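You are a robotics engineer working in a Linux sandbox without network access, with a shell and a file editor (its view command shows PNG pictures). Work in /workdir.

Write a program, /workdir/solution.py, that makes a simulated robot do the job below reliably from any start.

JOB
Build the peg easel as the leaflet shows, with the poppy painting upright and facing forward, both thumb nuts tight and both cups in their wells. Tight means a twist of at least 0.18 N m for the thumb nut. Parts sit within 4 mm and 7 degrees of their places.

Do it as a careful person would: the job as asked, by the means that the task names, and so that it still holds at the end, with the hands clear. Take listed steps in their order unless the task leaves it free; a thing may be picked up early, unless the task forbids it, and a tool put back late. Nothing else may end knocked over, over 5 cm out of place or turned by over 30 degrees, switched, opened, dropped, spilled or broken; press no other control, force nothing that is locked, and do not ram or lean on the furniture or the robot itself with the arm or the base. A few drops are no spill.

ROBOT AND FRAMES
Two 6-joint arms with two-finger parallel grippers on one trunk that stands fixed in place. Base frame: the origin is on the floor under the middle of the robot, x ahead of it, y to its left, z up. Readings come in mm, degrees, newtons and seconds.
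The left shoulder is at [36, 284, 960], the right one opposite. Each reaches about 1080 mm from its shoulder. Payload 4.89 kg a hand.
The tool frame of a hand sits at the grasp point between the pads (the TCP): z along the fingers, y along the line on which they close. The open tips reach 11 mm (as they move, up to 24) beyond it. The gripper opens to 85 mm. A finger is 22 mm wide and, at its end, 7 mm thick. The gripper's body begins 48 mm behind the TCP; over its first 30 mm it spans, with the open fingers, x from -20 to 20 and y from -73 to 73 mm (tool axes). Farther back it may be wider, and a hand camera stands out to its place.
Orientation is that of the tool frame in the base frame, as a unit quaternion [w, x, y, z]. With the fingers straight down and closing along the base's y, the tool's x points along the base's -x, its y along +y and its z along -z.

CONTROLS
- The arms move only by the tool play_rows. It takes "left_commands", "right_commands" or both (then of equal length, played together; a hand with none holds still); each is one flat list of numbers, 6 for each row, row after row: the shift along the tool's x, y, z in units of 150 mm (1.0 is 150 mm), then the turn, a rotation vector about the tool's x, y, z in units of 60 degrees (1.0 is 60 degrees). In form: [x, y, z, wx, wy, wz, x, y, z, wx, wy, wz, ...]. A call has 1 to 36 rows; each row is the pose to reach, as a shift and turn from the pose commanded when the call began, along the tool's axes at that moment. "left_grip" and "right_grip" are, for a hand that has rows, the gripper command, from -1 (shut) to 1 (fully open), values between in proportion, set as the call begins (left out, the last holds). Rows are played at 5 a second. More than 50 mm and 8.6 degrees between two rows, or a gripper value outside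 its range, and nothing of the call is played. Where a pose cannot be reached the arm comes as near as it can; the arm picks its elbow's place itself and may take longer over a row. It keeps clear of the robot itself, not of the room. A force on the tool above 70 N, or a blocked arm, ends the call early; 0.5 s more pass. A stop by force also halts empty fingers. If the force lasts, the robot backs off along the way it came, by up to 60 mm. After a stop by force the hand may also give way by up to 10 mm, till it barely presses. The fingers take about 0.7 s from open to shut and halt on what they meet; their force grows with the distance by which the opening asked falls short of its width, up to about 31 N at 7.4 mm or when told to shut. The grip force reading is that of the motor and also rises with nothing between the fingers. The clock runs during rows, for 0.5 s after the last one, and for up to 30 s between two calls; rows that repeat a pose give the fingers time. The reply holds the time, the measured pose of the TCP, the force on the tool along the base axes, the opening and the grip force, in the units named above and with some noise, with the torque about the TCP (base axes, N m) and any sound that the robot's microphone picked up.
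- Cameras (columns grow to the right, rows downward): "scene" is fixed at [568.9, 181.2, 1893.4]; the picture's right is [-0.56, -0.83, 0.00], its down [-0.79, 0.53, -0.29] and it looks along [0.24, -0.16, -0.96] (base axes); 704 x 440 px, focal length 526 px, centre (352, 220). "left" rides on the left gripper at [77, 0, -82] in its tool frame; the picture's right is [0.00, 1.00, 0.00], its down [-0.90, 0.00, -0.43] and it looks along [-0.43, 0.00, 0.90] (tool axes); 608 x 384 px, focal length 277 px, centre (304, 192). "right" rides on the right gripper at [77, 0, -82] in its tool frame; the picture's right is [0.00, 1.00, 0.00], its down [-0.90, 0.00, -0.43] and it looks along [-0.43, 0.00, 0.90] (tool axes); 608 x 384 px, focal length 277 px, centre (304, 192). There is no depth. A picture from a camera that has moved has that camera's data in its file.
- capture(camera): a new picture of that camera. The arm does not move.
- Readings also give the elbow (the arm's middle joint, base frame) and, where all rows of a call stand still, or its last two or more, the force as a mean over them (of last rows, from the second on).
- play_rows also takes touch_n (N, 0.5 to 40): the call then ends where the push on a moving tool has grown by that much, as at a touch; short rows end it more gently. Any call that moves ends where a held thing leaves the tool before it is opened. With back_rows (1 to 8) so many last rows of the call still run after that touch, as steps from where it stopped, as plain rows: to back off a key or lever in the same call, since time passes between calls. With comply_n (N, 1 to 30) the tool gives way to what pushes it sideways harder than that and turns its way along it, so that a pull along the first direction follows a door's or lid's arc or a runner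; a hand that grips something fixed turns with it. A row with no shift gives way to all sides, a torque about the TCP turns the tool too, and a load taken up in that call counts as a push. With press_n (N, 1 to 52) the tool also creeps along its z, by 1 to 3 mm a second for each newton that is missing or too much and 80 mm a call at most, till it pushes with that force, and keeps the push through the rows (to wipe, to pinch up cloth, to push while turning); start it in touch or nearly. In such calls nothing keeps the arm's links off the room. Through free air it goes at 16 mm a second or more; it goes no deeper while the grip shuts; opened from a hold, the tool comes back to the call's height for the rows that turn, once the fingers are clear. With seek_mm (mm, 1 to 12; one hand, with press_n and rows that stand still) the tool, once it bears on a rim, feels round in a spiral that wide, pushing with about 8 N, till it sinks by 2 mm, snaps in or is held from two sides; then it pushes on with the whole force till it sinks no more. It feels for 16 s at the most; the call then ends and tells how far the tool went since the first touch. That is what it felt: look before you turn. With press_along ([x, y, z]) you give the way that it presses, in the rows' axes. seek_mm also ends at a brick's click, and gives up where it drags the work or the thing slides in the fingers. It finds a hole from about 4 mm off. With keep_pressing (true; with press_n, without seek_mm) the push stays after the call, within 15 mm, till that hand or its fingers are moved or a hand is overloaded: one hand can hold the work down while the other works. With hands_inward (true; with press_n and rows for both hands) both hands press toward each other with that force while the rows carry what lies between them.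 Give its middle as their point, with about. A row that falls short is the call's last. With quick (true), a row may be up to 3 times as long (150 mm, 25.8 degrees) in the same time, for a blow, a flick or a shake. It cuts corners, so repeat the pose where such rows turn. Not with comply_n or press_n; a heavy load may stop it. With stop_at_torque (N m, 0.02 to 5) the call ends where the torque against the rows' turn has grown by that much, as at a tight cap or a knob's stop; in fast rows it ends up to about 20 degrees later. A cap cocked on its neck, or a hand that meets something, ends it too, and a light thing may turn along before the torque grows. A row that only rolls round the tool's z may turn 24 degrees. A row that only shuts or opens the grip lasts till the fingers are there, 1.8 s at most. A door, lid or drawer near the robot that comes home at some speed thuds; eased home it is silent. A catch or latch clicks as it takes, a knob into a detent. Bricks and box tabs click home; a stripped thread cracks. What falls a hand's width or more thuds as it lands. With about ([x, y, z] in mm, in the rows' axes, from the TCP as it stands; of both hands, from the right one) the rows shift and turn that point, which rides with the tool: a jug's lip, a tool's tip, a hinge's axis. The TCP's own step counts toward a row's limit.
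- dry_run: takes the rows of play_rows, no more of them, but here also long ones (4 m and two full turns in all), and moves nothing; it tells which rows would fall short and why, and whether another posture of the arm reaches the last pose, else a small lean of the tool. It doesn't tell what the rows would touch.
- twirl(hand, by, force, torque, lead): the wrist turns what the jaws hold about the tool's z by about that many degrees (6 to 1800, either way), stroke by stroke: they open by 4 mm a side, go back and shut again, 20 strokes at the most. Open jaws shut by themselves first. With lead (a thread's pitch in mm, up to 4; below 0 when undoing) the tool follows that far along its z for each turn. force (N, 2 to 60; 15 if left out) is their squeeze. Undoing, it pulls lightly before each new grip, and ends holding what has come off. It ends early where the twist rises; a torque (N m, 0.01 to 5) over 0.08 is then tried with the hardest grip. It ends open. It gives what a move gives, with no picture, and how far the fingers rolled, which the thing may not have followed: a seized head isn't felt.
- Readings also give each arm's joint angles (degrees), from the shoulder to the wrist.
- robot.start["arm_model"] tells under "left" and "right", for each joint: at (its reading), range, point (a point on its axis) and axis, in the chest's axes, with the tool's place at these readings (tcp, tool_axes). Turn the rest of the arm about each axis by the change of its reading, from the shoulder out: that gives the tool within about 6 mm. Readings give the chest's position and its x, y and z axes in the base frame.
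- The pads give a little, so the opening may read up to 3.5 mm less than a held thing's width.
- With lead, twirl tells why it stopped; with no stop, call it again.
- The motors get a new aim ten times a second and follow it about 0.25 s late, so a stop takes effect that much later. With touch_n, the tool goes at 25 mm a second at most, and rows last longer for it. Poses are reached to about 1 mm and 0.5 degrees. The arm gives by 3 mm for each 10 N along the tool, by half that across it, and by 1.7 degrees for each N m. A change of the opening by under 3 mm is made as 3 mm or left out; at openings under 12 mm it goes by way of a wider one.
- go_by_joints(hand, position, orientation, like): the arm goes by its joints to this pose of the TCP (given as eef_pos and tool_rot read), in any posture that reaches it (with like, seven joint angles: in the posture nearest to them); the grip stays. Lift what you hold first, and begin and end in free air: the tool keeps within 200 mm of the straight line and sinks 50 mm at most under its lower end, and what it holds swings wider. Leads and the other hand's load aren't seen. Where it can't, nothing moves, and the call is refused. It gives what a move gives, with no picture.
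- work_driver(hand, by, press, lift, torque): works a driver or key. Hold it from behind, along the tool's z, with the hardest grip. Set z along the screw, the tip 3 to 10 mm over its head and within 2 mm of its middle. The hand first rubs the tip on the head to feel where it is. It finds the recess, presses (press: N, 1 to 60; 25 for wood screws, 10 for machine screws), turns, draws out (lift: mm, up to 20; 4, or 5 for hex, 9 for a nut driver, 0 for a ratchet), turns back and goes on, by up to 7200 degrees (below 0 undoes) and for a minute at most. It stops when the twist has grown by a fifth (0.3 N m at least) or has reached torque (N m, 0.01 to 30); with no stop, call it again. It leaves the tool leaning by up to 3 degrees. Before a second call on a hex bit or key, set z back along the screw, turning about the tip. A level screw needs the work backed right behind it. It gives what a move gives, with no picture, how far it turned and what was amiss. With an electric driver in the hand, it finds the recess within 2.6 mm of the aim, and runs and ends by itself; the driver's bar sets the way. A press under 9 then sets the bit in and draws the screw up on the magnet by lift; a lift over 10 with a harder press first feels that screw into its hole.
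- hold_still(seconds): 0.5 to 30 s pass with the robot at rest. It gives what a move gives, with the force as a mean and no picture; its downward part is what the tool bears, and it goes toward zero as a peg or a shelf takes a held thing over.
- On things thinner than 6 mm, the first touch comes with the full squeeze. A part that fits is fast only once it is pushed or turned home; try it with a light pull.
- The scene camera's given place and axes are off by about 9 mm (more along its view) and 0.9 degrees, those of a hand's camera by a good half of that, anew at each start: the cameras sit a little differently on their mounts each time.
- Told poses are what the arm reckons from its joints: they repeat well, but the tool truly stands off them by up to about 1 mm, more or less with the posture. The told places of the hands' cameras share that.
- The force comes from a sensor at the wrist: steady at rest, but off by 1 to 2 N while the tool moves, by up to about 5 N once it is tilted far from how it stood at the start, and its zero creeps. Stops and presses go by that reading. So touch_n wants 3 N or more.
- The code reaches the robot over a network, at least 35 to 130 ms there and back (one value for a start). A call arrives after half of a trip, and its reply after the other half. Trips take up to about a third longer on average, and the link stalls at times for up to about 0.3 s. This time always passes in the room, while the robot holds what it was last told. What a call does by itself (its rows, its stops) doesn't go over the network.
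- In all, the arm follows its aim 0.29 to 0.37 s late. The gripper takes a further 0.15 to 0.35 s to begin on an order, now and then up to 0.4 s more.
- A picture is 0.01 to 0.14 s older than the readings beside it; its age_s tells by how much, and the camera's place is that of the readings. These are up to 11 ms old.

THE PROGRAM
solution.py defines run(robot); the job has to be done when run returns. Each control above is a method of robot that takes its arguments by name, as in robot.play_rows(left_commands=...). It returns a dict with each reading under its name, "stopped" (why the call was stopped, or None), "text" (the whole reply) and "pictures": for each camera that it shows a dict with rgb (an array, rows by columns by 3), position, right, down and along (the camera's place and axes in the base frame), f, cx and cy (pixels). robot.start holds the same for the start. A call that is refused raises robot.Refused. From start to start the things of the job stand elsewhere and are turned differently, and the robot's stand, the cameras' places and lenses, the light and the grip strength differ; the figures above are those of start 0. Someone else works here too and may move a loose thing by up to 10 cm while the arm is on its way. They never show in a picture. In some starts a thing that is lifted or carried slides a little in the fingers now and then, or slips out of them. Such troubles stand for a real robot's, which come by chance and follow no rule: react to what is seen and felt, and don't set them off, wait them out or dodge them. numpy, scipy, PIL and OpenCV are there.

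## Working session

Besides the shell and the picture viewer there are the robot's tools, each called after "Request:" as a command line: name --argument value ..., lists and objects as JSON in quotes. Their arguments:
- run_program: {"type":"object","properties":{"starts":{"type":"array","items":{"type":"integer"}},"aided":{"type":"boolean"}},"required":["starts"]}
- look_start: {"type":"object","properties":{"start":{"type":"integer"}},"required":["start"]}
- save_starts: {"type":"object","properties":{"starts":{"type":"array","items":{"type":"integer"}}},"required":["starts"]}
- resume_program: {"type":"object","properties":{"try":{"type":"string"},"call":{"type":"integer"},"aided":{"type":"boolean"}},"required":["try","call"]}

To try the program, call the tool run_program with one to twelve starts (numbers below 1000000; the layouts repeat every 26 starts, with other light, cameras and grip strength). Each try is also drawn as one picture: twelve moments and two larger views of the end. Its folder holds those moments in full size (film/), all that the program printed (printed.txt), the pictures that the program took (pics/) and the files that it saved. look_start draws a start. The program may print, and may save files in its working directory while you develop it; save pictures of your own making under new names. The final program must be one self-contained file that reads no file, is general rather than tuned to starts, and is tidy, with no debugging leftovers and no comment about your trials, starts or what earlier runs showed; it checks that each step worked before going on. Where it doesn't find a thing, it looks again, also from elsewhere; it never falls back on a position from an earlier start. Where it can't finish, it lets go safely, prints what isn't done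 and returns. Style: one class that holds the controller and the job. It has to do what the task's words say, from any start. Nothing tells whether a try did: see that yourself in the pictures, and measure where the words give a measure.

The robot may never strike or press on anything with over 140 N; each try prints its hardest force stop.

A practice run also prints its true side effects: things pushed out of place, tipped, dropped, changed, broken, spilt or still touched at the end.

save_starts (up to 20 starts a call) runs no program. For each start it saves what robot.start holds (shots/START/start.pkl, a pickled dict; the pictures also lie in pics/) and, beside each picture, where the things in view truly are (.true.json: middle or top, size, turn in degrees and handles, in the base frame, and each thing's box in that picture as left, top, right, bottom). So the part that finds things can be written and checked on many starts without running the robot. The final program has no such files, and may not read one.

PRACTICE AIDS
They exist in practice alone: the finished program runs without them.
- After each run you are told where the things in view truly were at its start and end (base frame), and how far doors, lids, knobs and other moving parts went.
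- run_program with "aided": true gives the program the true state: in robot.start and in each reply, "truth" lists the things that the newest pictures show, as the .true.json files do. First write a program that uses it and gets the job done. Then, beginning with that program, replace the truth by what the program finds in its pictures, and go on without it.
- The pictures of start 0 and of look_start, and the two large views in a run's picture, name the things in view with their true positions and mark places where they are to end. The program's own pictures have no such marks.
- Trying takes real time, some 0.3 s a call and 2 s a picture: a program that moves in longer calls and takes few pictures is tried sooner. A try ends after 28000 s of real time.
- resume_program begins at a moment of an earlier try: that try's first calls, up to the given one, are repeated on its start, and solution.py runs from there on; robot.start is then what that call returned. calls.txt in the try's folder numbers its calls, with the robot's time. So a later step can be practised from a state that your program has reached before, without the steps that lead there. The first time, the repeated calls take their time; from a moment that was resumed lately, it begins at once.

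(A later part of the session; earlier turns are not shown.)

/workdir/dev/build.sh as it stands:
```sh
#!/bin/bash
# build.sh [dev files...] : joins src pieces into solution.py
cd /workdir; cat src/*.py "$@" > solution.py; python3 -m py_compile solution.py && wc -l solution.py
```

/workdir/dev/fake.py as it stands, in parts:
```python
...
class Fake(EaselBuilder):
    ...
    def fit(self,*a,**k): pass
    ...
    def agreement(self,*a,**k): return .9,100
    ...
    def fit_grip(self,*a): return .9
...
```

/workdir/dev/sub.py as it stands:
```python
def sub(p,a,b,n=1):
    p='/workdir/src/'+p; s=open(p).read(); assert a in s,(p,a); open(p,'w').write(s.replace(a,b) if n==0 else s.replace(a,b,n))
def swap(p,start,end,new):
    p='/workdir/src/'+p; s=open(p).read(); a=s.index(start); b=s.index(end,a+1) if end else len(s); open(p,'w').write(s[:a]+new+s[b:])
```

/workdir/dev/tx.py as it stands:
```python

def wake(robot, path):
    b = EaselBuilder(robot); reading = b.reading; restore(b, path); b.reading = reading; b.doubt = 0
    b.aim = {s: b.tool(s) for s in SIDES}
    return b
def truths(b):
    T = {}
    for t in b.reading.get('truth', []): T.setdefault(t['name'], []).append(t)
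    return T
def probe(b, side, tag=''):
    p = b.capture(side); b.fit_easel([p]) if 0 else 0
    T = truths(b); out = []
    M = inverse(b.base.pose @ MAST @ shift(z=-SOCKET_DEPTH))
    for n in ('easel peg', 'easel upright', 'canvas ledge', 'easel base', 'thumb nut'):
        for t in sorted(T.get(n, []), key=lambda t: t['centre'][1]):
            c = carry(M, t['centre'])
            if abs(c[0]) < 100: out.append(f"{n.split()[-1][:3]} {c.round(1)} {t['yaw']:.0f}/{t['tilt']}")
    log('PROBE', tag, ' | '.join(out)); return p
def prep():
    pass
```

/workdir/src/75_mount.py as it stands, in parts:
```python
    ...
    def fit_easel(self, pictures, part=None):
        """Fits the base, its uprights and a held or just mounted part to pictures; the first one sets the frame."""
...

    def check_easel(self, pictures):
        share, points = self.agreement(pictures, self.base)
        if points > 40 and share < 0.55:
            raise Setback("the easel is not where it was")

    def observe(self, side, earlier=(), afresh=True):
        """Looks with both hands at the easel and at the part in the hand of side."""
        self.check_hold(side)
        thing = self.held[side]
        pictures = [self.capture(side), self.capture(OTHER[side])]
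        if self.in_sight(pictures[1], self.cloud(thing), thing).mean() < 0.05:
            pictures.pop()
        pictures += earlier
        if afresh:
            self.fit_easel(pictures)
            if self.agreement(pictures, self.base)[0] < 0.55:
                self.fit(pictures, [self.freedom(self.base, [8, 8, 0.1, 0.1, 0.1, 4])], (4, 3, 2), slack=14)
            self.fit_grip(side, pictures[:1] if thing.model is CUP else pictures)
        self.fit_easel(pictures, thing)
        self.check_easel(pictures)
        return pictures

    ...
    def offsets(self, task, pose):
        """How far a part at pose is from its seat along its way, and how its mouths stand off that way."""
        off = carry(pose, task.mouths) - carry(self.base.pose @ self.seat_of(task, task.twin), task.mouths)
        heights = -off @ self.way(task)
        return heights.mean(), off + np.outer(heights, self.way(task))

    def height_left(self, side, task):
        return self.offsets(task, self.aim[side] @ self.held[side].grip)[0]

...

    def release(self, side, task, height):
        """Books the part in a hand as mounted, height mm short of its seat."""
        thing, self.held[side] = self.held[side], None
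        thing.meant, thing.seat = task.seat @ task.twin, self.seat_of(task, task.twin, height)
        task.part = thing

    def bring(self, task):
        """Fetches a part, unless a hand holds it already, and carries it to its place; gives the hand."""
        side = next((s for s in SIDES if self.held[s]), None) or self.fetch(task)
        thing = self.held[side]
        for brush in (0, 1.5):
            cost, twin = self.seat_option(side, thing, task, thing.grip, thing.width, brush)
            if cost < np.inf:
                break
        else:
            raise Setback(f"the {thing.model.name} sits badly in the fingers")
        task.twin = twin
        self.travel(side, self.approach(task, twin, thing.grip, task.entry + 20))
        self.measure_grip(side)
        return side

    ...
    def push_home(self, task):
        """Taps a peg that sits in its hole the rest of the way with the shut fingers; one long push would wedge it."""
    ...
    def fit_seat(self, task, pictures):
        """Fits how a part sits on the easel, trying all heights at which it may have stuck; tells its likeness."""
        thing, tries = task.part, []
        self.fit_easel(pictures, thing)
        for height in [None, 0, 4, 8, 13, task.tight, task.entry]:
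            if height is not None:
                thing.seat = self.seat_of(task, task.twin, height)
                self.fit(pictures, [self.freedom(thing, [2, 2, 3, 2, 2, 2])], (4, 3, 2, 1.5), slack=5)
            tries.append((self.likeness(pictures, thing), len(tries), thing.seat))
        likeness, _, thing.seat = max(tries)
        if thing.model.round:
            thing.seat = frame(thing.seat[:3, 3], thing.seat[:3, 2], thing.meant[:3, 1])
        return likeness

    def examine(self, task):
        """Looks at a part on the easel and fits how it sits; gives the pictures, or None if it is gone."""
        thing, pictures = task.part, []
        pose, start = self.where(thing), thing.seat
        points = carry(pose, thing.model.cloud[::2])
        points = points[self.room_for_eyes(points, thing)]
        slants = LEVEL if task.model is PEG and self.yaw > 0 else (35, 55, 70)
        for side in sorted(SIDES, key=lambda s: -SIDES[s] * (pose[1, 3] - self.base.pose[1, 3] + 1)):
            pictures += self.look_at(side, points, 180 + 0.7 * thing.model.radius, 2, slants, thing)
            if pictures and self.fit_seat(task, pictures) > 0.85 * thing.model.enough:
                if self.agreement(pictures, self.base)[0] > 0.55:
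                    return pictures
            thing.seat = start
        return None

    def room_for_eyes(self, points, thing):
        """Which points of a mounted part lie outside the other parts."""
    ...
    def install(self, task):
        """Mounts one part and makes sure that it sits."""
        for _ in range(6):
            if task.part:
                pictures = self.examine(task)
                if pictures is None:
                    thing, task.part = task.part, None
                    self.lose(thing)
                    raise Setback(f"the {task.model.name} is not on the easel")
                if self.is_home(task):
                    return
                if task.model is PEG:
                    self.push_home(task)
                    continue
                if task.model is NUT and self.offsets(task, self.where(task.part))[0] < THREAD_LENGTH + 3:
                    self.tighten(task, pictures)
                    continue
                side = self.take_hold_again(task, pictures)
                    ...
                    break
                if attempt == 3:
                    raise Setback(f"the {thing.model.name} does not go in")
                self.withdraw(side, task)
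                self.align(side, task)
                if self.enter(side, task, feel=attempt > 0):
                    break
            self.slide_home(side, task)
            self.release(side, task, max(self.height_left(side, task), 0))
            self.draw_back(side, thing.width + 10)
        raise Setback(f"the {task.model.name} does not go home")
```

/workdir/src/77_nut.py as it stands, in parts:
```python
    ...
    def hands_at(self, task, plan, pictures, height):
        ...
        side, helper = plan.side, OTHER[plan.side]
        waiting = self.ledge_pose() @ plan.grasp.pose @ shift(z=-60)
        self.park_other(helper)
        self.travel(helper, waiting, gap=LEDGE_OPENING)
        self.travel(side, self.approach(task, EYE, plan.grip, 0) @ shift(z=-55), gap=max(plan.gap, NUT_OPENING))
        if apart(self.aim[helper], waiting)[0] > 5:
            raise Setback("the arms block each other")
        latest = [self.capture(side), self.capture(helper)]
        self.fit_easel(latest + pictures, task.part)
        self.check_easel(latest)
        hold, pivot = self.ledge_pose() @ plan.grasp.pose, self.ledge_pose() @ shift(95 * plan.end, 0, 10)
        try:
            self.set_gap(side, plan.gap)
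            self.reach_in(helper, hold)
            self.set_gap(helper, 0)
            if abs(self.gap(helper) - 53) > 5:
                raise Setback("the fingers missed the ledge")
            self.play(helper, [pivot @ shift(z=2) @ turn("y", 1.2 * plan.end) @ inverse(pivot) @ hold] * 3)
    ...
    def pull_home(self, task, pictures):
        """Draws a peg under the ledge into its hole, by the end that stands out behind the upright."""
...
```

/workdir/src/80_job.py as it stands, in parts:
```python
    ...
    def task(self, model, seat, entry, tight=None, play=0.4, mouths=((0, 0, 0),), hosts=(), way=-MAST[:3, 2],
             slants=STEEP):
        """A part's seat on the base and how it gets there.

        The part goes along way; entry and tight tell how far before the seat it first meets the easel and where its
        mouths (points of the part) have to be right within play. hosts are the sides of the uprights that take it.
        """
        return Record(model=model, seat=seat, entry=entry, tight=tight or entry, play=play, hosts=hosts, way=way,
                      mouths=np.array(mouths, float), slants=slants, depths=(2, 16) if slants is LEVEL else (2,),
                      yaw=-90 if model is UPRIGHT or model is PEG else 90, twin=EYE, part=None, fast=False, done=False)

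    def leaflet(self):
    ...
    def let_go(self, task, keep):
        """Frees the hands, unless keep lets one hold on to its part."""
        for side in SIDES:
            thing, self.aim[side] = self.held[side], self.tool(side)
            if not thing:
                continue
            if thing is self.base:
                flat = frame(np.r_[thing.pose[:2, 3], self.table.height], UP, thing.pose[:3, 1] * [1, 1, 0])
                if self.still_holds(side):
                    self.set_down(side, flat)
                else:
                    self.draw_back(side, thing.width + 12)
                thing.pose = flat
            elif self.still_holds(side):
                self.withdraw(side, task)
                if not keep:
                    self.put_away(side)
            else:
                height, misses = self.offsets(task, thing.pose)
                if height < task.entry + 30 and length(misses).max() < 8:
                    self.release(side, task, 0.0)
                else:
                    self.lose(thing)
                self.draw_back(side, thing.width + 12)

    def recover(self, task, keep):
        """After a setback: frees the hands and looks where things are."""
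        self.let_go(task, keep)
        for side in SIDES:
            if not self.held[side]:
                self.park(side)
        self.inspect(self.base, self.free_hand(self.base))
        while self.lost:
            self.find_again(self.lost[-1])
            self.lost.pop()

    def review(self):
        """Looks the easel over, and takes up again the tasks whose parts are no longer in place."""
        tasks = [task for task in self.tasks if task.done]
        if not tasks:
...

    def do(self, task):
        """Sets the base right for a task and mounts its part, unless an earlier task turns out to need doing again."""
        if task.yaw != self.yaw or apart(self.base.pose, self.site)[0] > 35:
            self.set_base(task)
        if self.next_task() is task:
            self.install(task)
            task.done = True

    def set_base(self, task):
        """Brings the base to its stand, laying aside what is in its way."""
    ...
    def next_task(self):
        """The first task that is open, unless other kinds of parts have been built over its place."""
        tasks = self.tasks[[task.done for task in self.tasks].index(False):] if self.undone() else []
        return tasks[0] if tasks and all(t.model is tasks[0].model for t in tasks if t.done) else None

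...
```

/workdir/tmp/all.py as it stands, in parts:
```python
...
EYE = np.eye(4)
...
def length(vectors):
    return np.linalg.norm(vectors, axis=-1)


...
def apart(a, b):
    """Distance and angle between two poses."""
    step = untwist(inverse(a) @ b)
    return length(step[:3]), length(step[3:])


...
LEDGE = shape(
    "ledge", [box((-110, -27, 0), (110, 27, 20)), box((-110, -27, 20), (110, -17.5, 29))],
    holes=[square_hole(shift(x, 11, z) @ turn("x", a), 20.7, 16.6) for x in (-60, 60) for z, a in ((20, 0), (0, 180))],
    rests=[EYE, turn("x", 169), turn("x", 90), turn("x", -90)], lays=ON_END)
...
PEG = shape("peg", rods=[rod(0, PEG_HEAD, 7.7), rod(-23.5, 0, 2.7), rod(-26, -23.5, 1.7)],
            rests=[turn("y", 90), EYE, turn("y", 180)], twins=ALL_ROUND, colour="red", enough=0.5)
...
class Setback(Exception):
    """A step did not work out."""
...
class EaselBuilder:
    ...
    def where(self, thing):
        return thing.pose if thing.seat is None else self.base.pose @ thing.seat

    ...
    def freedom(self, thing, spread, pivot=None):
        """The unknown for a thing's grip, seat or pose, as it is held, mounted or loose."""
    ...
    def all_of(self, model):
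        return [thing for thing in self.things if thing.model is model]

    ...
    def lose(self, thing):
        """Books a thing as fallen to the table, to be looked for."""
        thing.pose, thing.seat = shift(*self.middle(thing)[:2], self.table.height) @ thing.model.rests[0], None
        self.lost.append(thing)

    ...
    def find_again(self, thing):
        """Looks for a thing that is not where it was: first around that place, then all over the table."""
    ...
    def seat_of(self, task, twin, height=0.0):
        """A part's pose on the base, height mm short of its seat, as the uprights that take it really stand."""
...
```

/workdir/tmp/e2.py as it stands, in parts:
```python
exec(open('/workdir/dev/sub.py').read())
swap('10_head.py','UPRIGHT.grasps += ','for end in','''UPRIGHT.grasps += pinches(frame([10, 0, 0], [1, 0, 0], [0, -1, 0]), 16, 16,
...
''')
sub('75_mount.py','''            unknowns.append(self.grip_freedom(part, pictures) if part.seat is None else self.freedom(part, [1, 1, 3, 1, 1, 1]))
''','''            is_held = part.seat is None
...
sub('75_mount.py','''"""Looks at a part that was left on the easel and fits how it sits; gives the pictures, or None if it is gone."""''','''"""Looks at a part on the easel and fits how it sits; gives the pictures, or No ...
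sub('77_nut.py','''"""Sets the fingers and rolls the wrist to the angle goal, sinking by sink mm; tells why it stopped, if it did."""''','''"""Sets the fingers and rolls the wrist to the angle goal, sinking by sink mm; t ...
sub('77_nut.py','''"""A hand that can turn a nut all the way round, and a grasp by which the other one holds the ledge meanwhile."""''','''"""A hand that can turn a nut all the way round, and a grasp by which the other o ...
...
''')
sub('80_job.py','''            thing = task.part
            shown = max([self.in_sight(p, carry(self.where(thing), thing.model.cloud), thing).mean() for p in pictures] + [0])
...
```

```bash
cd /workdir && cat src/70_hand.py && cat src/40_find.py
```

```text
    # ------------------------------------------------------------ taking and setting down

    def still_holds(self, side):
        thing = self.held[side]
        return bool(thing) and max(thing.width - 6, 1) < self.gap(side) < thing.width + 4

    def check_hold(self, side):
        if not self.still_holds(side):
            raise Setback(f"the {self.held[side].model.name} has left the fingers")

    def shows_depth(self, thing, pictures):
        """Whether the pictures tell how far a held thing is from its hand's camera; a cup mirrors too much for that."""
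        return len(pictures) > 1 and thing.model is not CUP

    def grip_freedom(self, thing, pictures):
        free = self.shows_depth(thing, pictures) or not thing.model.round
        return self.freedom(thing, [3, 0.4, 2 if free else 0.15, 0.7, 5 if free else 1.5, 0.7], SIGHT)

    def fit_grip(self, side, pictures):
        """Fits how a thing sits in the fingers; the hand's own picture is the first."""
        thing = self.held[side]
        start, tries, deep = thing.grip, [], self.shows_depth(thing, pictures)
        trials = [(depth, 0) for depth in (0, 3, -3, 6, -6)] if deep else [(0, 0), (0, 8)]
        for attempt in range(len(trials) + 12):
            if attempt < len(trials):
                slide, slack = shift(z=trials[attempt][0]), trials[attempt][1]
            elif max(tries)[0] < thing.model.enough:
                slide = twist(self.random.normal(size=6) * [4, 0, 3 * deep, 0, 8, 0])
            else:
                break
            thing.grip = SIGHT @ slide @ inverse(SIGHT) @ start
            self.fit(pictures, [self.grip_freedom(thing, pictures)], (5, 3, 2, 1.5), slack)
            tries.append((self.likeness(pictures, thing), attempt, thing.grip))
        likeness, _, thing.grip = max(tries)
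        thing.pose = self.aim[side] @ thing.grip
        return likeness

    def measure_grip(self, side):
        self.check_hold(side)
        return self.fit_grip(side, [self.capture(side)])

    def grasp(self, thing, plan, pictures):
        """Closes the fingers on a loose thing, after a last look that it is still there."""
        side, grasp = plan.side, plan.grasp
        thing.pose = plan.pose
        if self.arm_room(side, [plan.pose @ grasp.pose]) < 90:
            self.park_other(side)
        self.travel(side, plan.pose @ grasp.pose @ shift(z=-60), gap=plan.opening)
        pictures = [self.capture(side)] + pictures
        self.settle(pictures, thing, drifts=self.drifts(pictures))
        if self.likeness(pictures[:1], thing) < (0.85 - 0.1 * self.doubt) * thing.model.enough:
            raise Setback(f"the {thing.model.name} is no longer where it was")
        tool = self.where(thing) @ grasp.pose
        self.line(side, tool @ shift(z=-26))
        self.line(side, tool, step=5, touch_n=6)
        if apart(self.tool(side), tool)[0] > 3:
            self.line(side, tool @ shift(z=-60))
            raise Setback(f"the fingers met something on their way to the {thing.model.name}")
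        self.set_gap(side, 0)
        thing.grip, thing.width, self.held[side] = inverse(grasp.pose), grasp.width, thing
        if not self.still_holds(side):
            self.draw_back(side, plan.opening)
            raise Setback(f"the fingers missed the {thing.model.name}")
        thing.pose, thing.seat = self.aim[side] @ thing.grip, None

    def take(self, thing, plan, pictures):
        self.grasp(thing, plan, pictures)
        self.line(plan.side, shift(z=40) @ self.aim[plan.side], step=12)
        self.measure_grip(plan.side)

    def draw_back(self, side, opening):
        """Opens the fingers and draws them back."""
        self.held[side] = None
        if self.gap(side) < opening - 3:
            self.play(side, [self.aim[side]] * 5, min(opening, 85))
        if apart(self.tool(side), self.aim[side])[0] > 1.5:
            self.aim[side] = self.tool(side)
        for back in (50, 30):
            if self.solve_joints(side, self.aim[side] @ shift(z=-back))[1] > 0:
                self.line(side, self.aim[side] @ shift(z=-back), step=12)
                break

    def set_down(self, side, place):
        """Lowers what a hand holds onto place till it touches, and lets go."""
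        thing = self.held[side]
        self.line(side, shift(z=6) @ place @ inverse(thing.grip), step=12)
        self.line(side, shift(z=-3) @ place @ inverse(thing.grip), step=2, touch_n=4)
        self.draw_back(side, thing.width + 12)
        thing.pose = place

    def move_base(self, goal):
        """Lifts the base a little and carries it to goal, in two goes if it is far; tells whether there was a way."""
        base = self.base
        for _ in range(6):
            pictures = self.inspect(base, self.free_hand(base))
            distance, turned = apart(base.pose, goal)
            if distance < 10 and turned < 4:
                return True
            if self.room_among(self.base_at(goal), self.family(base)) < 2:
                return False
            stops = [goal] + [goal @ turn("z", yaw) for yaw in (90, -90, 180) if distance > 15]
            plan = next(filter(None, map(self.choose_carry, stops)), None)
            if plan is None:
                return False
            self.park_other(plan.side)
            self.grasp(base, plan, pictures)
            self.line(plan.side, plan.way[0] @ plan.grasp.pose, step=8)
            if self.play(plan.side, [pose @ plan.grasp.pose for pose in plan.way[1:-1]]):
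                raise Setback("the base was stopped on its way")
            self.set_down(plan.side, plan.way[-1])
        raise Setback("the base does not stay at its place")

    def make_room(self):
        """Lays the loose thing elsewhere that is nearest to the base or to its site."""
        balls = np.vstack([self.base_at(self.base.pose), self.base_at(self.site)])
        thing = min((t for t in self.loose() if t is not self.base),
                    key=lambda t: self.room_among(balls, [other for other in self.things if other is not t], 500))
        pictures = self.inspect(thing, self.free_hand(thing))
        plan = self.choose(thing, thing.pose, {side: [0] * len(thing.model.grasps) for side in SIDES})
        if plan is None:
            return self.drag(thing)
        self.take(thing, plan, pictures)
        self.put_away(plan.side)

    def lay_down(self, side, place):
        thing = self.held[side]
        self.travel(side, shift(z=40) @ place @ inverse(thing.grip))
        self.measure_grip(side)
        self.set_down(side, place)

    def put_away(self, side):
        """Lays what a hand holds at a free place: as it lies best, or else as it hangs."""
        thing = self.held[side]
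        model = thing.model
        for rest in (model.rests[0], resting(DOWN @ thing.grip, model.cloud, model.middle)):
            places = self.free_places(thing, rest, thing.pose[1, 3])[:100]
            for place, twin in product(places, model.twins[::3] if model.round else model.twins):
                tool = place @ twin @ inverse(thing.grip)
                path = [tool, tool @ shift(z=-50), shift(z=40) @ tool]
                if tool[2, 2] < -0.5 and self.strain(side, path, thing.width + 12, [thing]) < np.inf:
                    return self.lay_down(side, place @ twin)
        raise Setback(f"there is no place to lay the {model.name}")

    def drag(self, thing):
        """Draws a thing that no grasp can take to where there is more room."""
        plan = self.choose_drag(thing)
        if plan is None:
            raise Setback(f"no grasp can take the {thing.model.name}")
        side, tool = plan.side, plan.tool
        self.park_other(side)
        self.travel(side, tool @ shift(z=-50), gap=plan.gap)
        self.line(side, shift(z=10) @ tool)
        if self.line(side, shift(z=-5) @ tool, step=2, touch_n=3):
            shares = np.linspace(0, 1, int(length(plan.move) / 3))
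            rows = [shift(*share * plan.move) @ self.aim[side] for share in shares]
            self.play(side, rows, press_n=4, press_along=(-tool[2, :3]).tolist())
            thing.pose = shift(*plan.move) @ thing.pose
        self.line(side, shift(z=10) @ self.aim[side], step=5)
        self.line(side, self.aim[side] @ shift(z=-40))

    def fetch(self, task):
        """Takes a part for task in a grasp that can mount it, laying it down anew first if need be; gives the hand."""
        for _ in range(6):
            things = [t for t in self.loose() if t.model is task.model]
            costs = self.seat_costs(things[0], task)
            plans = [self.choose(t, t.pose, costs) for t in things]
            thing, plan = min(zip(things, plans), key=lambda pair: pair[1].cost if pair[1] else np.inf)
            pictures = self.inspect(thing, plan.side if plan else self.free_hand(thing))
            costs = self.seat_costs(thing, task)
            plan = self.choose(thing, thing.pose, costs)
            if plan:
                self.take(thing, plan, pictures)
                return plan.side
            plan = self.choose_detour(thing, costs)
            if plan:
                self.take(thing, plan, pictures)
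                self.lay_down(plan.side, plan.place)
            else:
                self.drag(thing)
        raise Setback(f"the {task.model.name} cannot be brought into a fit grasp")

    # ------------------------------------------------------------ finding things

    def new_thing(self, model, pose):
        return Record(model=model, pose=pose, grip=None, seat=None)

    def all_of(self, model):
        return [thing for thing in self.things if thing.model is model]

    def is_held(self, thing):
        return any(thing is held for held in self.held.values())

    def middle(self, thing):
        return carry(self.where(thing), thing.model.middle)

    def from_above(self, picture, name, grid, height):
        """A layer of a picture as seen from straight above at this height, and how well it is seen."""
        lens = self.lens(picture)
        points = np.dstack([*grid, np.full(grid[0].shape, height)])
        pixels, depth = project(picture, lens, points)
        size = np.array(picture.rgb.shape[1::-1])
        u, v = np.int32(np.clip(pixels, 0, size - 1)).transpose(2, 0, 1)
        known = (depth > 30) & ((pixels > 2) & (pixels < size - 3)).all(-1)
        for mask in ("fingers", "backdrop") if name == "metal" else ("fingers",):
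            known &= self.layer(picture, mask)[v, u] == 0
        weight = known * np.clip((lens[2, 3] - height) / length(points - lens[:3, 3]) - 0.45, 0, 0.4)
        return sample(cv2.GaussianBlur(self.layer(picture, name), (0, 0), 0.8), pixels), np.float32(weight)

    def grid(self, window, cell):
        (x0, y0), (x1, y1) = window
        return np.meshgrid(np.arange(x0, x1, cell), np.arange(y0, y1, cell), indexing="ij")

    def slopes_from_above(self, pictures, colour, grid, height):
        """The mean direction of the edges at a height; doubled angles for colours of no fixed contrast."""
        total, weights = 0, 0.15
        for picture in pictures:
            image, weight = self.from_above(picture, colour, grid, height)
            slope = np.gradient(cv2.GaussianBlur(image, (0, 0), 0.7))
            slope = slope[0] + 1j * slope[1]
            slope /= np.abs(slope) + 10
            total = total + (slope ** 2 if colour == "canvas" else -slope) * weight
            weights = weights + weight
        return np.complex64(total / weights)

    def outline_guesses(self, model, rest, pictures, window, count):
        """Poses at which a model's outline from above suits the pictures."""
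        cell = 3.0
        pad = int(model.radius / cell) + 3
        grid = self.grid(np.array(window) + [[-pad * cell], [pad * cell]], cell)
        points, _, out, kinds = outline(model, carry(inverse(rest), [0, 0, 9000]), 1e5)
        points, out = carry(rest, points), unit(out @ rest[:3, :3].T * [1, 1, 0])
        keep = (kinds > 0) & (length(out) > 0.5) & (points[:, 2] > 3)
        keep &= (kinds == 2) | (np.arange(len(kinds)) % 3 == 0)
        spots, normals = (a[keep, 0] + 1j * a[keep, 1] for a in (points, out))
        floor = self.table.height + (0 if model is BASE or model is BOARD else 4)
        levels = floor + 8 * np.round(points[keep, 2] / 8 + 0.01)
        slopes = {level: self.slopes_from_above(pictures, model.colour, grid, level) for level in set(levels)}
        rows, columns = np.array(grid[0].shape) - 2 * pad
        power = 2 if model.colour == "canvas" else 1
        found = []
        for yaw in range(0, 360, 3):
            rotation = np.exp(1j * np.radians(yaw))
            score = np.zeros((rows, columns), np.complex64)
            for spot, normal, level in zip(spots * rotation / cell, (normals * rotation) ** -power, levels):
                i, j = round(spot.real) + pad, round(spot.imag) + pad
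                score += slopes[level][i:i + rows, j:j + columns] * np.complex64(normal)
            score = np.ascontiguousarray(score.real)
            cells = np.argwhere(score >= cv2.dilate(score, np.ones((7, 7), np.uint8)))
            for i, j in cells[np.argsort(-score[tuple(cells.T)])[:4 * count]]:
                found.append((score[i, j], grid[0][i + pad, j + pad], grid[1][i + pad, j + pad], yaw))
        chosen = []
        for _, x, y, yaw in sorted(found, reverse=True)[:60 * count]:
            pose = shift(x, y, floor) @ turn("z", yaw) @ rest
            same = [c for c in chosen if length(carry(c, model.middle) - carry(pose, model.middle)) < 15]
            if len(chosen) < count and len(same) < 3 and all(apart(pose, c)[1] > 50 for c in same):
                if not self.crowded(self.new_thing(model, pose)):
                    chosen.append(pose)
        return chosen

    def rays(self, pictures, thing):
        """Sight lines through a thing and its surroundings, with how much of the thing's colour each one shows."""
        model = thing.model
        disc = np.indices((27, 27, 1)).reshape(3, -1).T / 13 - [1, 1, 0]
        disc = disc[length(disc) <= 1] * (model.radius + 5)
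        rows = [np.zeros((0, 8))]
        for view, picture in enumerate(pictures):
            lens, pose = self.lens(picture), self.pose_in(picture, thing)
            middle = carry(pose, model.middle)
            points = carry(frame(middle, middle - lens[:3, 3], lens[:3, 1]), disc)
            points = points[self.in_sight(picture, points + 6 * unit(lens[:3, 3] - points), thing, border=1)]
            if model is CUP and len(points):
                points = points[self.shown_at(picture, "backdrop", points) < 0.5]
            if len(points) > 40 and length(middle - lens[:3, 3]) < 460:
                tints = np.clip(self.shown_at(picture, model.colour, points), 0, 1)
                since = self.where(thing) @ inverse(pose)
                eyes = np.tile(np.r_[carry(since, lens[:3, 3]), view], (len(points), 1))
                rows.append(np.c_[carry(since, points), eyes, tints])
        rows = np.vstack(rows)
        return Record(points=rows[:, :3], eyes=rows[:, 3:6], views=rows[:, 6], tints=rows[:, 7])

    def covered(self, rays, model, pose):
        """Which sight lines would show the colour of a model at pose."""
        back = inverse(pose)
        ends, eyes = carry(back, 2 * rays.points - rays.eyes), carry(back, rays.eyes)
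        if model is CUP:
            return gleaming(ends, eyes, back[:3, 2])
        return np.any([hidden(ends, eyes, place, half + 0.5, True) for place, half in model.rods], axis=0)

    def overlap(self, rays, model, pose):
        """How well the silhouettes of a model at pose and its colour cover each other, from 0 to 1."""
        covered = self.covered(rays, model, pose)
        return covered @ rays.tints / (np.maximum(covered, rays.tints).sum() + 10)

    def centred(self, rays, model, pose):
        """The pose shifted so that the model's silhouettes are centred on the patches of its colour."""
        covered, stiffness, pull = self.covered(rays, model, pose), np.eye(3), np.zeros(3)
        for view in np.unique(rays.views):
            seen, meant = rays.tints * (rays.views == view), covered * (rays.views == view)
            if min(seen.sum(), meant.sum()) > 5:
                sight = unit(seen @ (rays.points - rays.eyes))
                across = seen.sum() * (np.eye(3) - np.outer(sight, sight))
                stiffness += across
                pull += across @ ((seen / seen.sum() - meant / meant.sum()) @ rays.points)
        return shift(*np.linalg.solve(stiffness, pull)) @ pose

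    def spots(self, colour, pictures, window, count):
        """Points at which the pictures agree on a patch of a colour; on the easel they may lie at any height."""
        grid = self.grid(window, 3.0)
        on_easel = length(np.dstack(grid) - self.base.pose[:2, 3]) < 140
        tallest = self.cloud(self.base)[:, 2].max() + 20 if on_easel.any() else 0
        heights, votes = np.arange(self.table.height + 12, max(tallest, self.table.height + 60), 21), []
        for level, height in enumerate(heights):
            views = [self.from_above(picture, colour, grid, height) for picture in pictures]
            vote = sum(image * weight for image, weight in views) / (0.2 + sum(weight for _, weight in views))
            votes.append(blobs(cv2.GaussianBlur(vote, (0, 0), 1.8), 10) * (on_easel | (level < 3)))
        score = np.max(votes, axis=0)
        cells = np.argwhere((score >= cv2.dilate(score, np.ones((15, 15), np.uint8))) & (score > 0.05))
        return [np.array([grid[0][i, j], grid[1][i, j], heights[np.argmax([vote[i, j] for vote in votes])]])
                for i, j in cells[np.argsort(-score[tuple(cells.T)])[:count]]]

    def spot_guesses(self, model, pictures, window, count):
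        """Poses at which a small coloured part covers spots of its colour."""
        axes = [turn("z", a) @ turn("y", b) for b, step in ((0, 360), (180, 360), (90, 20), (45, 30), (135, 45))
                for a in range(0, 360, step)]
        into, out, poses = shift(*model.middle), shift(*-model.middle), []
        for spot in self.spots(model.colour, pictures, window, count):
            start = shift(*spot) @ shift(z=-13 * (model is CUP)) @ out
            for _ in range(3):
                rays = self.rays(pictures, self.new_thing(model, start))
                start = self.centred(rays, model, start)
            tries = [self.centred(rays, model, self.centred(rays, model, start @ into @ axis @ out)) for axis in axes]
            poses += [pose for pose in tries[:1] if self.overlap(rays, model, pose) > 0.5]
            for pose in sorted(tries, key=lambda pose: -self.overlap(rays, model, pose))[:4 + 4 * (model is CUP)]:
                best = self.overlap(rays, model, pose)
                for size in np.linspace(1, 0.2, 60 if best > 0.3 else 0):
                    other = pose @ into @ twist(self.random.normal(size=6) * size * [1, 1, 1, 8, 8, 0]) @ out
                    share = self.overlap(rays, model, other)
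                    if share > best:
                        best, pose = share, other
                if best > 0.3:
                    poses.append(pose)
        return poses

    def crowded(self, thing):
        """Whether a thing would lie inside another one."""
        model = thing.model
        points, bulk = carry(thing.pose, 0.8 * model.cloud + 0.2 * model.middle), model.solids[0][0][:3, 3]
        others = [t for t in self.things if t is not thing and (t.model is BOARD) == (model is BOARD)
                  and {t.model.name, model.name} != {PEG.name, BLOCK.name}]
        if any(t.model is model and length(carry(self.where(t), bulk) - carry(thing.pose, bulk)) < 13 for t in others):
            return True
        depth = np.min([distances(points, self.where(t) @ place, half, is_rod)
                        for t in others for place, half, is_rod in t.model.solids] + [np.ones(len(points))], axis=0)
        return (depth < 0).mean() > 0.3 or depth.min() < -6

    def colours_at(self, pictures, thing, points):
        """The colours of those points of a thing that the pictures show."""
        colours = [np.zeros((0, 3))]
        for picture in pictures:
            pose, lens = self.pose_in(picture, thing), self.lens(picture)
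            world = carry(pose, points)
            seen = self.in_sight(picture, world, thing)
            seen &= ~np.any([hidden(points, carry(inverse(pose), lens[:3, 3]), *s) for s in thing.model.solids], axis=0)
            if seen.any():
                colours.append(self.shown_at(picture, "colours", world[seen]))
        return np.vstack(colours)

    def likeness(self, pictures, thing):
        """How well the pictures bear out a thing's pose, from 0 to 1, by its edges and its colours."""
        model = thing.model
        share = self.agreement(pictures, thing)[0]
        if model is PAINTING:
            front, back = (self.colours_at(pictures, thing, np.array(list(product(range(-75, 76, 15), [y], (22, 32)))))
                           @ [0, 1, -1.35] > 0 for y in (-8, 8))
            return share * (0.5 + front.sum() + (~back).sum()) / (1 + len(front) + len(back))
        if model.round and not (model is CUP and self.is_held(thing)):
            pose = self.where(thing)
            overturned = model is CUP and pose[2, 2] < -0.6
            return 0.4 * share + 0.6 * self.overlap(self.rays(pictures, thing), model, pose) - 0.04 * overturned
        return share

    def settle(self, pictures, thing, rough=False, drifts=()):
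        """Fits the pose of a thing that rests somewhere, and tells its likeness."""
        lean = 20 if thing.model.round else 0.05 if thing.model is BASE or thing.model is BOARD else 3
        rise, before = 0.5 if thing.model is BASE or thing.model is BOARD else 4, self.where(thing)
        self.fit(pictures, [self.freedom(thing, [6, 6, rise, lean, lean, max(lean, 4)]), *drifts],
                 (5, 4, 3, 2, 1.5) if rough else (3, 2, 1.5), slack=5 if rough else 0)
        if thing.model.round and thing.seat is None:
            thing.pose = frame(thing.pose[:3, 3], thing.pose[:3, 2], before[:3, 1])
        return self.likeness(pictures, thing)

    def unstick(self, pictures, thing, likeness):
        """Fits a thing again in case it has caught on the wrong edges: turned over if its ends look alike, and
        from poses nearby if it just falls short."""
        model, start, starts = thing.model, thing.pose, []
        if model is CUP or model is NUT:
            starts += [start @ shift(z=2 * model.middle[2] + extra) @ DOWN for extra in (0, 5)[:1 + (model is NUT)]]
        if 0.7 * model.enough < likeness < model.enough + 0.05:
            starts += [shift(*hop) @ start for hop in ring(5, 6)[0]]
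        tries = [(likeness, 0, start)]
        for thing.pose in starts:
            tries.append((self.settle(pictures, thing), -len(tries), thing.pose))
        likeness, _, thing.pose = max(tries)
        return likeness

    def search(self, model, pictures, window, rests, count=5):
        """Candidates for things of a model, with their likeness, the best first."""
        if model.round:
            poses = self.spot_guesses(model, pictures, window, count)
        else:
            poses = [pose for rest in rests for pose in self.outline_guesses(model, rest, pictures, window, count)]
        things = [self.new_thing(model, pose) for pose in poses]
        found = [[self.settle(pictures, thing, rough=not model.round), thing] for thing in things]
        for rank, pair in enumerate(sorted(found, key=lambda pair: -pair[0])):
            if rank < 3 or model.round and pair[0] > model.enough:
                pair[0] = self.unstick(pictures, pair[1], pair[0])
        return sorted((pair for pair in found if self.is_on_table(pair[1])), key=lambda pair: -pair[0])

    def is_on_table(self, thing):
        lowest = carry(thing.pose, thing.model.cloud)[:, 2].min()
        return lowest > self.table.height - 4 and self.middle(thing)[0] > (self.table.near or 0) - 2
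```

```bash
cd /workdir && cat dev/pegs.sh dev/sum.sh && dev/pegs.sh runs/041_* 2>&1 | cut -c1-260 | head -60; ls runs/041_start55/*.pkl runs/041_start47/*.pkl
```

```text
#!/bin/bash
# pegs.sh RUNDIR : peg depth history, one line per change of phase
python3 - "$@" <<'P'
import sys,re,ast
for d in sys.argv[1:]:
    out=[];last=None;seen=[]
    def flush():
        global seen
        if seen:
            import numpy as np
            a=[[q[1] for p in seen for q in p if (q[0]>0)==s] for s in (0,1)]
            out.append('('+' '.join('%.1f'%np.median(x) if x else '?' for x in a)+')')
        seen=[]
    for l in open(d+'/log.txt'):
        if ' pegs ' in l: seen.append(ast.literal_eval(l[l.index('[[',5):]))
        elif '=== install' in l: flush(); out.append(l.split()[3][:3])
        elif 'hands ' in l and '   hands' in l: flush(); out.append('H'+l.split()[3]+l.split()[2][0])
        elif 'tightened' in l: flush(); out.append('T')
        elif 'TRUE easel peg' in l: out.append('p%s'%l.split('on mast')[1].replace('[',' ').split()[1])
        elif 'move base' in l: out.append('MOVE')
    flush(); print(d[5:], ' '.join(out))
P
#!/bin/bash
# sum.sh TRY : short account of each start of a try
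cd /workdir
for d in $(ls -d runs/$1_start* | sort -t t -k3 -n); do echo "## $d"; grep -E "SETBACK|END|VERDICT|FIND|DRAG|GONE|MAKE|DETOUR|Cannot|Not done|Traceback|ERROR" $d/log.txt | grep -v "PRINT Setback" | cut -c1-${2:-150} | awk '!s[substr($0,index($0,"]"))]++' | head -${3:-12}; done
041_start47 MOVE upr upr peg p-11.9 p47.2 p-5.4 p52. peg p-3.8 p-14.3 p7.4 p-0.5 peg p-8. p96.
041_start55 MOVE upr upr peg p15.9 p-11.5 p16.6 p-4.1 peg p-10.6 p-3.6 p-3.8 p-3.1 MOVE led pai hol rai nut (-5.7 -9.8) H1r (-4.6 -8.6) T (-4.4 -8.6) nut (-5.0 -9.0) H-1l (-5.9 -9.1) T (-4.3 -9.6) cup (-5.5 -10.1) cup (-4.5 -9.2)
041_start56 MOVE upr upr peg p-62. p-10.6 p-60. p-3.9 peg p-11.4 p-4.2 p-4.1 p-3.7 MOVE led pai hol rai nut (-5.0 -5.7) H1r (-5.0 -5.6) T (-4.4 -4.9) nut (-5.2 -4.8) H-1l (-4.3 -4.2) T (-4.7 -4.6) cup (-5.2 -4.9) cup (-4.2 -4.4)
041_start59 MOVE upr upr peg p-70.9 p-7.8 p-69.1 p-4.7 peg p-13. p-5.1 p-4.6 p-5. MOVE led pai hol hol rai nut (-2.8 -3.0) nut (-3.5 -3.5) nut (-3.4 -3.5) H-1l (-2.9 -3.0) T (-3.6 -4.4) nut (-3.9 -4.4) nut (-3.9 -4.4) H-1l (-3.6 -4.0) T (-4.1 -6.6) cup (-3.8 -
041_start60 MOVE upr upr peg p90.6 p-10.8 p93.6 p-3.5 peg p-9.4 p-5.7 p-5.3 p-5.5 MOVE led pai hol rai nut (-2.4 -2.6) H1r (-4.2 -5.3) T (-4.2 -3.7) nut (-4.5 -4.7) H-1l (-2.9 -2.5) T (-4.2 -2.2) cup (-3.1 -3.1) cup (-3.6 -4.0)
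041_start61 MOVE upr upr peg p-7.2 p122.2 p-4.5 p124.2 peg p-4.4 p-12.5 p-4.6 p-5.2 MOVE led pai pai hol rai nut (-4.4 -4.1) H1r (-5.0 -4.9) T (-5.2 -4.1) nut (-5.2 -4.5) H-1l (-5.1 -3.4) T (-5.3 -4.5) cup (-4.7 -5.3) cup (-4.5 -5.2)
041_start62 MOVE upr upr peg p13.6 p-8.1 p14.8 p-4.3 peg p-11.8 p-4. p-4.3 p-4.8 MOVE led pai hol rai nut (-3.4 -3.9) H1r (-3.8 -4.6) T (-3.0 -3.6) nut (-3.4 -3.1) H-1l (-4.1 -3.9) T (-4.3 -4.1) cup (-3.5 -4.5) cup (-3.2 -4.2)
041_start63 MOVE upr upr peg p99.8 p-11.6 p102.5 p-3.9 peg p-13.2 p-5. p-5.9 p-5.2 MOVE led pai hol rai nut (-4.2 -3.8) nut (-5.4 -5.2) H1r (-5.1 -5.9) T (-4.5 -3.2) nut (-5.4 -4.2) H-1l (-3.3 -2.4) T (-3.8 -3.8) cup (-3.6 -3.1) cup (-3.2 -3.9)
041_start67 MOVE upr upr peg p-6.1 p-7.3 p-1. p-3.7 peg peg p-11.2 p-3.2 p-3.8 p-3.8 MOVE led pai hol hol rai nut (-4.4 -5.8) H1r (-3.8 -4.7) T (-3.2 -4.3) nut (-3.6 -4.0) H-1l (-4.6 -4.7) T (-4.8 -4.3) cup (-4.7 -4.9) cup (-3.8 -4.0)
041_start71 MOVE upr upr peg p-12.3 p137.7 p-3.4 p139.8 peg p-3.5 p-14. p-3.6 p-4.1 MOVE led pai hol hol rai nut (-4.9 -4.9) H1r (-5.2 -5.6) T (-5.5 -4.8) nut (-5.5 -5.2) H-1l (-5.2 -4.4) T (-5.4 -4.0) cup (-5.0 -4.1) cup (-4.2 -3.7) cup (-5.1 -4.2)
041_start76 MOVE upr upr upr peg p-74.7 p-12. p-72.4 p-3.9 peg p-13.5 p-4.8 p-4.3 p-4.9 MOVE led pai hol rai nut (-3.3 -3.5) H1r (-4.3 -4.1) T (-4.5 -3.6) nut (-4.0 -3.6) H-1l (-3.8 -3.6) T (-4.1 -2.0) cup (-4.0 -3.8) cup (-4.1 -4.0)
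runs/041_start47/c0054_move.pkl
runs/041_start47/c0054_stock.pkl
runs/041_start47/c0080_install.pkl
runs/041_start47/c0119_install.pkl
runs/041_start47/c0160_install.pkl
runs/041_start47/c0223_install.pkl
runs/041_start47/c0314_recover.pkl
runs/041_start47/c0400_recover.pkl
runs/041_start47/c0471_recover.pkl
runs/041_start47/c0546_recover.pkl
runs/041_start47/c0612_recover.pkl
runs/041_start47/c0686_recover.pkl
runs/041_start47/c0754_recover.pkl
runs/041_start47/c0768_install.pkl
runs/041_start55/c0028_move.pkl
runs/041_start55/c0028_stock.pkl
runs/041_start55/c0051_install.pkl
runs/041_start55/c0090_install.pkl
runs/041_start55/c0171_install.pkl
runs/041_start55/c0237_install.pkl
runs/041_start55/c0296_move.pkl
runs/041_start55/c0335_install.pkl
runs/041_start55/c0379_install.pkl
runs/041_start55/c0436_install.pkl
runs/041_start55/c0485_install.pkl
runs/041_start55/c0530_install.pkl
runs/041_start55/c0629_install.pkl
runs/041_start55/c0726_install.pkl
runs/041_start55/c0765_install.pkl
```

```bash
cd /workdir && cp -r src tmp/src_bak5 && python3 - <<'E'
exec(open('dev/sub.py').read())
sub('75_mount.py','''    def check_easel(self, pictures):''','''    def find_easel(self, pictures):
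        """Fits the easel to pictures, also where it has slid a little."""
        self.fit_easel(pictures)
        if self.agreement(pictures, self.base)[0] < 0.55:
            self.fit(pictures, [self.freedom(self.base, [8, 8, 0.1, 0.1, 0.1, 4])], (4, 3, 2), slack=14)
            self.fit_easel(pictures)

    def check_easel(self, pictures):''')
sub('75_mount.py','''            self.fit_easel(pictures)
            if self.agreement(pictures, self.base)[0] < 0.55:
                self.fit(pictures, [self.freedom(self.base, [8, 8, 0.1, 0.1, 0.1, 4])], (4, 3, 2), slack=14)
            self.fit_grip(''','''            self.find_easel(pictures)
            self.fit_grip(''')
sub('75_mount.py','''        thing, tries = task.part, []
        self.fit_easel(pictures, thing)
''','''        thing, tries = task.part, []
        self.find_easel(pictures)
        self.fit_easel(pictures, thing)
''')
sub('75_mount.py','''            thing.seat = start
        return None
''','''            thing.seat = start
        self.check_easel(pictures)
        return None
''')
swap('75_mount.py','    def release(self','    def bring(self','''    def book(self, task, thing, height):
        """Books a part as mounted, height mm short of its seat."""
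        thing.meant, thing.seat = task.seat @ task.twin, self.seat_of(task, task.twin, height)
        task.part = thing

''')
sub('75_mount.py','''            self.release(side, task, max(self.height_left(side, task), 0))
''','''            self.book(task, thing, max(self.height_left(side, task), 0))
''')
sub('80_job.py','''                    self.release(side, task, 0.0)
''','''                    self.book(task, thing, 0.0)
''')
sub('80_job.py','''            self.find_again(self.lost[-1])
            self.lost.pop()
''','''            self.find_again(self.lost[-1])
            thing = self.lost.pop()
            height, misses = self.offsets(task, thing.pose)
            if thing.model is task.model and not task.part and height < task.entry and length(misses).max() < 3:
                self.book(task, thing, max(height, 0))
''')
sub('80_job.py','''        self.fit_easel(pictures)
        for task in tasks:''','''        self.find_easel(pictures)
        for task in tasks:''')
sub('77_nut.py','''        self.fit_easel(latest + pictures, task.part)
''','''        self.find_easel(latest + pictures)
        self.fit_easel(latest + pictures, task.part)
''')
E
grep -n "release" src/*.py dev/trace.py dev/fake.py; sed -n 1,60p runs/041_start47/log.txt | cut -c1-10 >/dev/null; grep -n "PUSH\|EXAMINED\|SETBACK\|=== \|FIND\|found" runs/041_start47/log.txt | cut -c1-200 | head -40
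```

```text
4:[54] === move base
14:[80] === install upright t 175.7 real 315
35:[119] EXAMINED upright like 0.79 height 0.8 miss [0.4] lean 0.1 HOME
38:[119] === install upright t 243.5 real 399
62:[160] EXAMINED upright like 0.83 height 0.3 miss [0.7] lean 0.2 HOME
65:[160] === install peg t 312.1 real 479
89:[208] EXAMINED peg like 0.73 height 7.7 miss [0.8] lean 1.2 not home
97:[223] EXAMINED peg like 0.77 height -1.3 miss [0.7] lean 2.8 HOME
100:[223] === install peg t 436.6 real 619
101:[231] FIND AGAIN cup [703.88 342.34 759.39] yaw -0.0 tilt 13.9
102:[237]   found cup [702.18 341.79 758.63] yaw -0.0 tilt 9.2
128:[292] EXAMINED peg like 0.74 height 11.2 miss [0.3] lean 3.5 not home
136:[314] EXAMINED peg GONE
139:[314] SETBACK in install : the peg is not on the easel
141:[326] FIND AGAIN base [806.77  10.97 768.91] yaw -91.3 tilt 0.3
142:[332]   found base [814.71  10.62 769.6 ] yaw -91.6 tilt 0.0
144:[336] FIND AGAIN peg [819.57  70.62 747.44] yaw 0.0 tilt 90.0
147:[400] SETBACK in find_again : the peg cannot be found
148:[400] PRINT Setback: the peg cannot be found.
150:[407] FIND AGAIN peg [819.57  70.62 747.44] yaw 0.0 tilt 90.0
153:[471] SETBACK in find_again : the peg cannot be found
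154:[471] PRINT Setback: the peg cannot be found.
157:[479] FIND AGAIN peg [819.57  70.62 747.44] yaw 0.0 tilt 90.0
160:[546] SETBACK in find_again : the peg cannot be found
161:[546] PRINT Setback: the peg cannot be found.
163:[553] FIND AGAIN peg [819.57  70.62 747.44] yaw 0.0 tilt 90.0
166:[612] SETBACK in find_again : the peg cannot be found
167:[612] PRINT Setback: the peg cannot be found.
169:[619] FIND AGAIN peg [819.57  70.62 747.44] yaw 0.0 tilt 90.0
172:[686] SETBACK in find_again : the peg cannot be found
173:[686] PRINT Setback: the peg cannot be found.
175:[693] FIND AGAIN peg [819.57  70.62 747.44] yaw 0.0 tilt 90.0
178:[754] SETBACK in find_again : the peg cannot be found
179:[754] PRINT Setback: the peg cannot be found.
181:[762] FIND AGAIN peg [819.57  70.62 747.44] yaw 0.0 tilt 90.0
182:[768]   found peg [819.39  68.68 827.99] yaw -0.0 tilt 140.4
183:[768] === install peg t 1511.2 real 1567
184:[776] FIND AGAIN peg [810.69  69.49 802.89] yaw 0.0 tilt 5.6
185:[783]   found peg [820.02  67.97 824.67] yaw -0.0 tilt 136.9
221:[861] EXAMINED peg GONE
```

```bash
cd /workdir && python3 - <<'E'
exec(open('dev/sub.py').read())
sub('80_job.py','''            thing = self.lost.pop()
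            height, misses = self.offsets(task, thing.pose)
            if thing.model is task.model and not task.part and height < task.entry and length(misses).max() < 3:
                self.book(task, thing, max(height, 0))
''','''            self.lost.pop()
''')
sub('75_mount.py','''                if pictures is None:
                    thing, task.part = task.part, None
                    self.lose(thing)
                    raise Setback(f"the {task.model.name} is not on the easel")
''','''                task.unseen = 0 if pictures else task.unseen + 1
                if task.unseen == 2:
                    self.lose(task.part)
                    task.part, task.unseen = None, 0
                if not pictures:
                    raise Setback(f"the {task.model.name} is not seen on the easel")
''')
sub('80_job.py','''twin=EYE, part=None, fast=False, done=False)''','''twin=EYE,
                      part=None, unseen=0, mended=0, fast=False, done=False)''')
sub('80_job.py','''    def do(self, task):
        """Sets the base right for a task and mounts its part, unless an earlier task turns out to need doing again."""
        if task.yaw != self.yaw or apart(self.base.pose, self.site)[0] > 35:
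            self.set_base(task)
        if self.next_task() is task:
            self.install(task)
            task.done = True
''','''    def secure_pegs(self):
        """Sets the pegs home again where carrying the base or turning a nut has worked them out."""
        for task in [task for task in self.tasks if task.model is PEG and task.done]:
            while task.mended < 8:
                pictures = self.examine(task)
                height = self.offsets(task, self.where(task.part))[0]
                if not pictures or height < 1.5:
                    break
                task.mended += 1
                if self.all_of(LEDGE)[0].seat is None:
                    self.push_home(task)
                else:
                    self.pull_home(task, pictures)

    def do(self, task):
        """Sets the base right for a task and mounts its part, unless an earlier task turns out to need doing again."""
        if task.yaw != self.yaw or apart(self.base.pose, self.site)[0] > 35:
            self.set_base(task)
        if self.next_task() is task:
            self.install(task)
            task.done = True
''')
E
cat > dev/t1.py <<'E'

def run(robot):
    b = wake(robot, CHECK)
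    for t in b.tasks: t.unseen = t.mended = 0
    b.secure_pegs()
CHECK = '/workdir/runs/041_start55/c0335_install.pkl'
E
dev/build.sh dev/trace.py dev/tx.py dev/t1.py
```

```text
2572 solution.py
```

Request:
resume_program --try "041_start55" --call 335 --aided true

```text
start 55: the program ran to its end; ended at 745 s after 31 calls; force stops 0; side effects: none; picture: runs/049_start55/film.png
truly, at the start (base frame, mm): easel base middle [856.0, -35.0, 770.0], turned -98.0 degrees; easel upright middle [814.0, 203.0, 754.0], turned -90.0 degrees; easel peg middle [763.0, 372.0, 754.0], turned 10.0 degrees; dipper cup middle [690.0, 263.0, 761.0], turned 8.0 degrees; easel upright middle [814.0, 147.0, 754.0], turned -90.0 degrees; easel peg middle [749.0, 292.0, 754.0], turned -66.0 degrees; dipper cup middle [678.0, -322.0, 761.0], turned 93.0 degrees; canvas ledge middle [810.0, -216.0, 760.0], turned 0.0 degrees; poppy field painting middle [810.0, -400.0, 811.0], turned 180.0 degrees; top canvas holder middle [855.0, -306.0, 757.0], turned 0.0 degrees; head rail middle [867.0, 270.0, 754.0], turned 13.0 degrees; thumb nut middle [831.0, 372.0, 753.0], turned 113.0 degrees; thumb nut middle [717.0, 353.0, 753.0], turned 19.0 degrees; upright parts board middle [811.0, 243.0, 758.0], turned -90.0 degrees; ledge parts board middle [810.0, -305.0, 753.0], turned -90.0 degrees
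truly, at the end (base frame, mm): easel base middle [757.0, -11.0, 770.0], turned 87.0 degrees; easel upright middle [725.0, 51.0, 892.0], turned 87.0 degrees; easel peg middle [740.0, -70.0, 816.0], turned 90.0 degrees; dipper cup middle [690.0, 263.0, 761.0], turned 8.0 degrees; easel upright middle [718.0, -69.0, 892.0], turned 87.0 degrees; easel peg middle [746.0, 49.0, 815.0], turned 84.0 degrees; canvas ledge middle [810.0, -216.0, 760.0], turned 0.0 degrees; poppy field painting middle [810.0, -400.0, 811.0], turned 180.0 degrees; top canvas holder middle [855.0, -306.0, 757.0], turned 0.0 degrees; head rail middle [867.0, 270.0, 754.0], turned 13.0 degrees; thumb nut middle [831.0, 373.0, 753.0], turned 113.0 degrees; thumb nut middle [717.0, 353.0, 753.0], turned 19.0 degrees; ledge parts board middle [810.0, -305.0, 753.0], turned -90.0 degrees; upright parts board middle [811.0, 243.0, 758.0], turned -90.0 degrees
```

```bash
cd /workdir && cut -c1-260 runs/049_start55/log.txt
```

```text
[339]      pegs 684.1 [[-59.9, -6.0, 56.0], [59.5, -9.7, 55.6]]
[344]      pegs 695.5 [[-59.9, -6.0, 56.0], [59.5, -9.7, 55.6]]
[344]   fit base [ 1.22 -0.31  0.4  -0.   -0.18  0.17] part  like [0.68 0.85] tops [-1.   0.1 -0. ] [-1.4 -0.1 -0. ]
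[344]   fit base [-0.11 -0.01 -0.01 -0.01 -0.02 -0.03] part [-0.69  1.9   3.8  -0.45 -3.07 -0.01] like [0.69 0.86 0.65 0.56] tops [-0.7  0.   0. ] [-1.4 -0.2  0.2]
[344] EXAMINED peg like 0.65 height 4.3 miss [1.3] lean 4.0 not home
[344]     TRUE easel peg [740.0, -70.0, 816.0] 89.0 81 on mast [-60.7  -5.5  55.9]
[344]     TRUE easel peg [751.0, 49.0, 816.0] 83.0 81 on mast [58.7 -9.4 55.1]
[344] PUSH
[345]     l  {'left_grip': -1.0} pos [747.5 135.  878.1] F [-0.4  0.9 -0.8] T [-0.19 -0.06  0.06] gap 0.0  
[350]     l  {'left_grip': -1.0} pos [816.1  57.8 843.9] F [-0.5  0.7 -1. ] T [-0.18 -0.11  0.08] gap 0.0  
[351]     l  {'touch_n': 4} pos [783.   60.4 837.4] F [-0.7  0.6 -0.3] T [-0.08 -0.1   0.09] gap 0.0  
[356]      pegs 722.6 [[-60.7, -5.5, 55.9], [58.4, -4.4, 55.2]]
[361]      pegs 733.7 [[-60.7, -5.5, 55.9], [58.4, -4.4, 55.2]]
[361]   fit base [-0.65  1.36 -0.5  -0.03  0.06  0.12] part  like [0.92 0.95] tops [ 0.7  0.9 -0. ] [ 1.4 -0.4  0.3]
[361]   fit base [-0.03 -0.01  0.    0.01 -0.01  0.01] part [ 0.35  0.45  0.75  0.35 -2.09  0.36] like [0.92 0.96 0.61 0.52] tops [ 0.4 -0.  -0. ] [ 1.4 -0.4  0.3]
[361] EXAMINED peg like 0.63 height 0.5 miss [1.9] lean 3.4 HOME
[361]     TRUE easel peg [740.0, -70.0, 816.0] 90.0 81 on mast [-60.1  -6.8  56.1]
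[361]     TRUE easel peg [746.0, 49.0, 815.0] 84.0 81 on mast [59.  -6.  55.4]
[364]      pegs 740.6 [[-60.1, -6.8, 56.1], [59.0, -6.0, 55.4]]
[366]      pegs 745.1 [[-60.1, -6.8, 56.1], [59.0, -6.0, 55.4]]
[366]   fit base [-0.83 -1.11  0.38  0.06  0.03  0.11] part  like [0.94 0.88] tops [0.9 0.4 0.4] [0.3 0.2 0.2]
[366]   fit base [ 0.05 -0.01 -0.02 -0.   -0.   -0.01] part [-0.34 -1.    1.11  0.71 -3.5   0.02] like [0.94 0.88 0.66 0.62] tops [1.  0.4 0.4] [0.1 0.3 0.2]
[366] EXAMINED peg like 0.68 height 1.2 miss [1.] lean 3.6 HOME
[366]     TRUE easel peg [740.0, -70.0, 816.0] 90.0 81 on mast [-59.4  -5.5  56. ]
[366]     TRUE easel peg [746.0, 49.0, 815.0] 84.0 81 on mast [59.8 -4.8 55.3]
```

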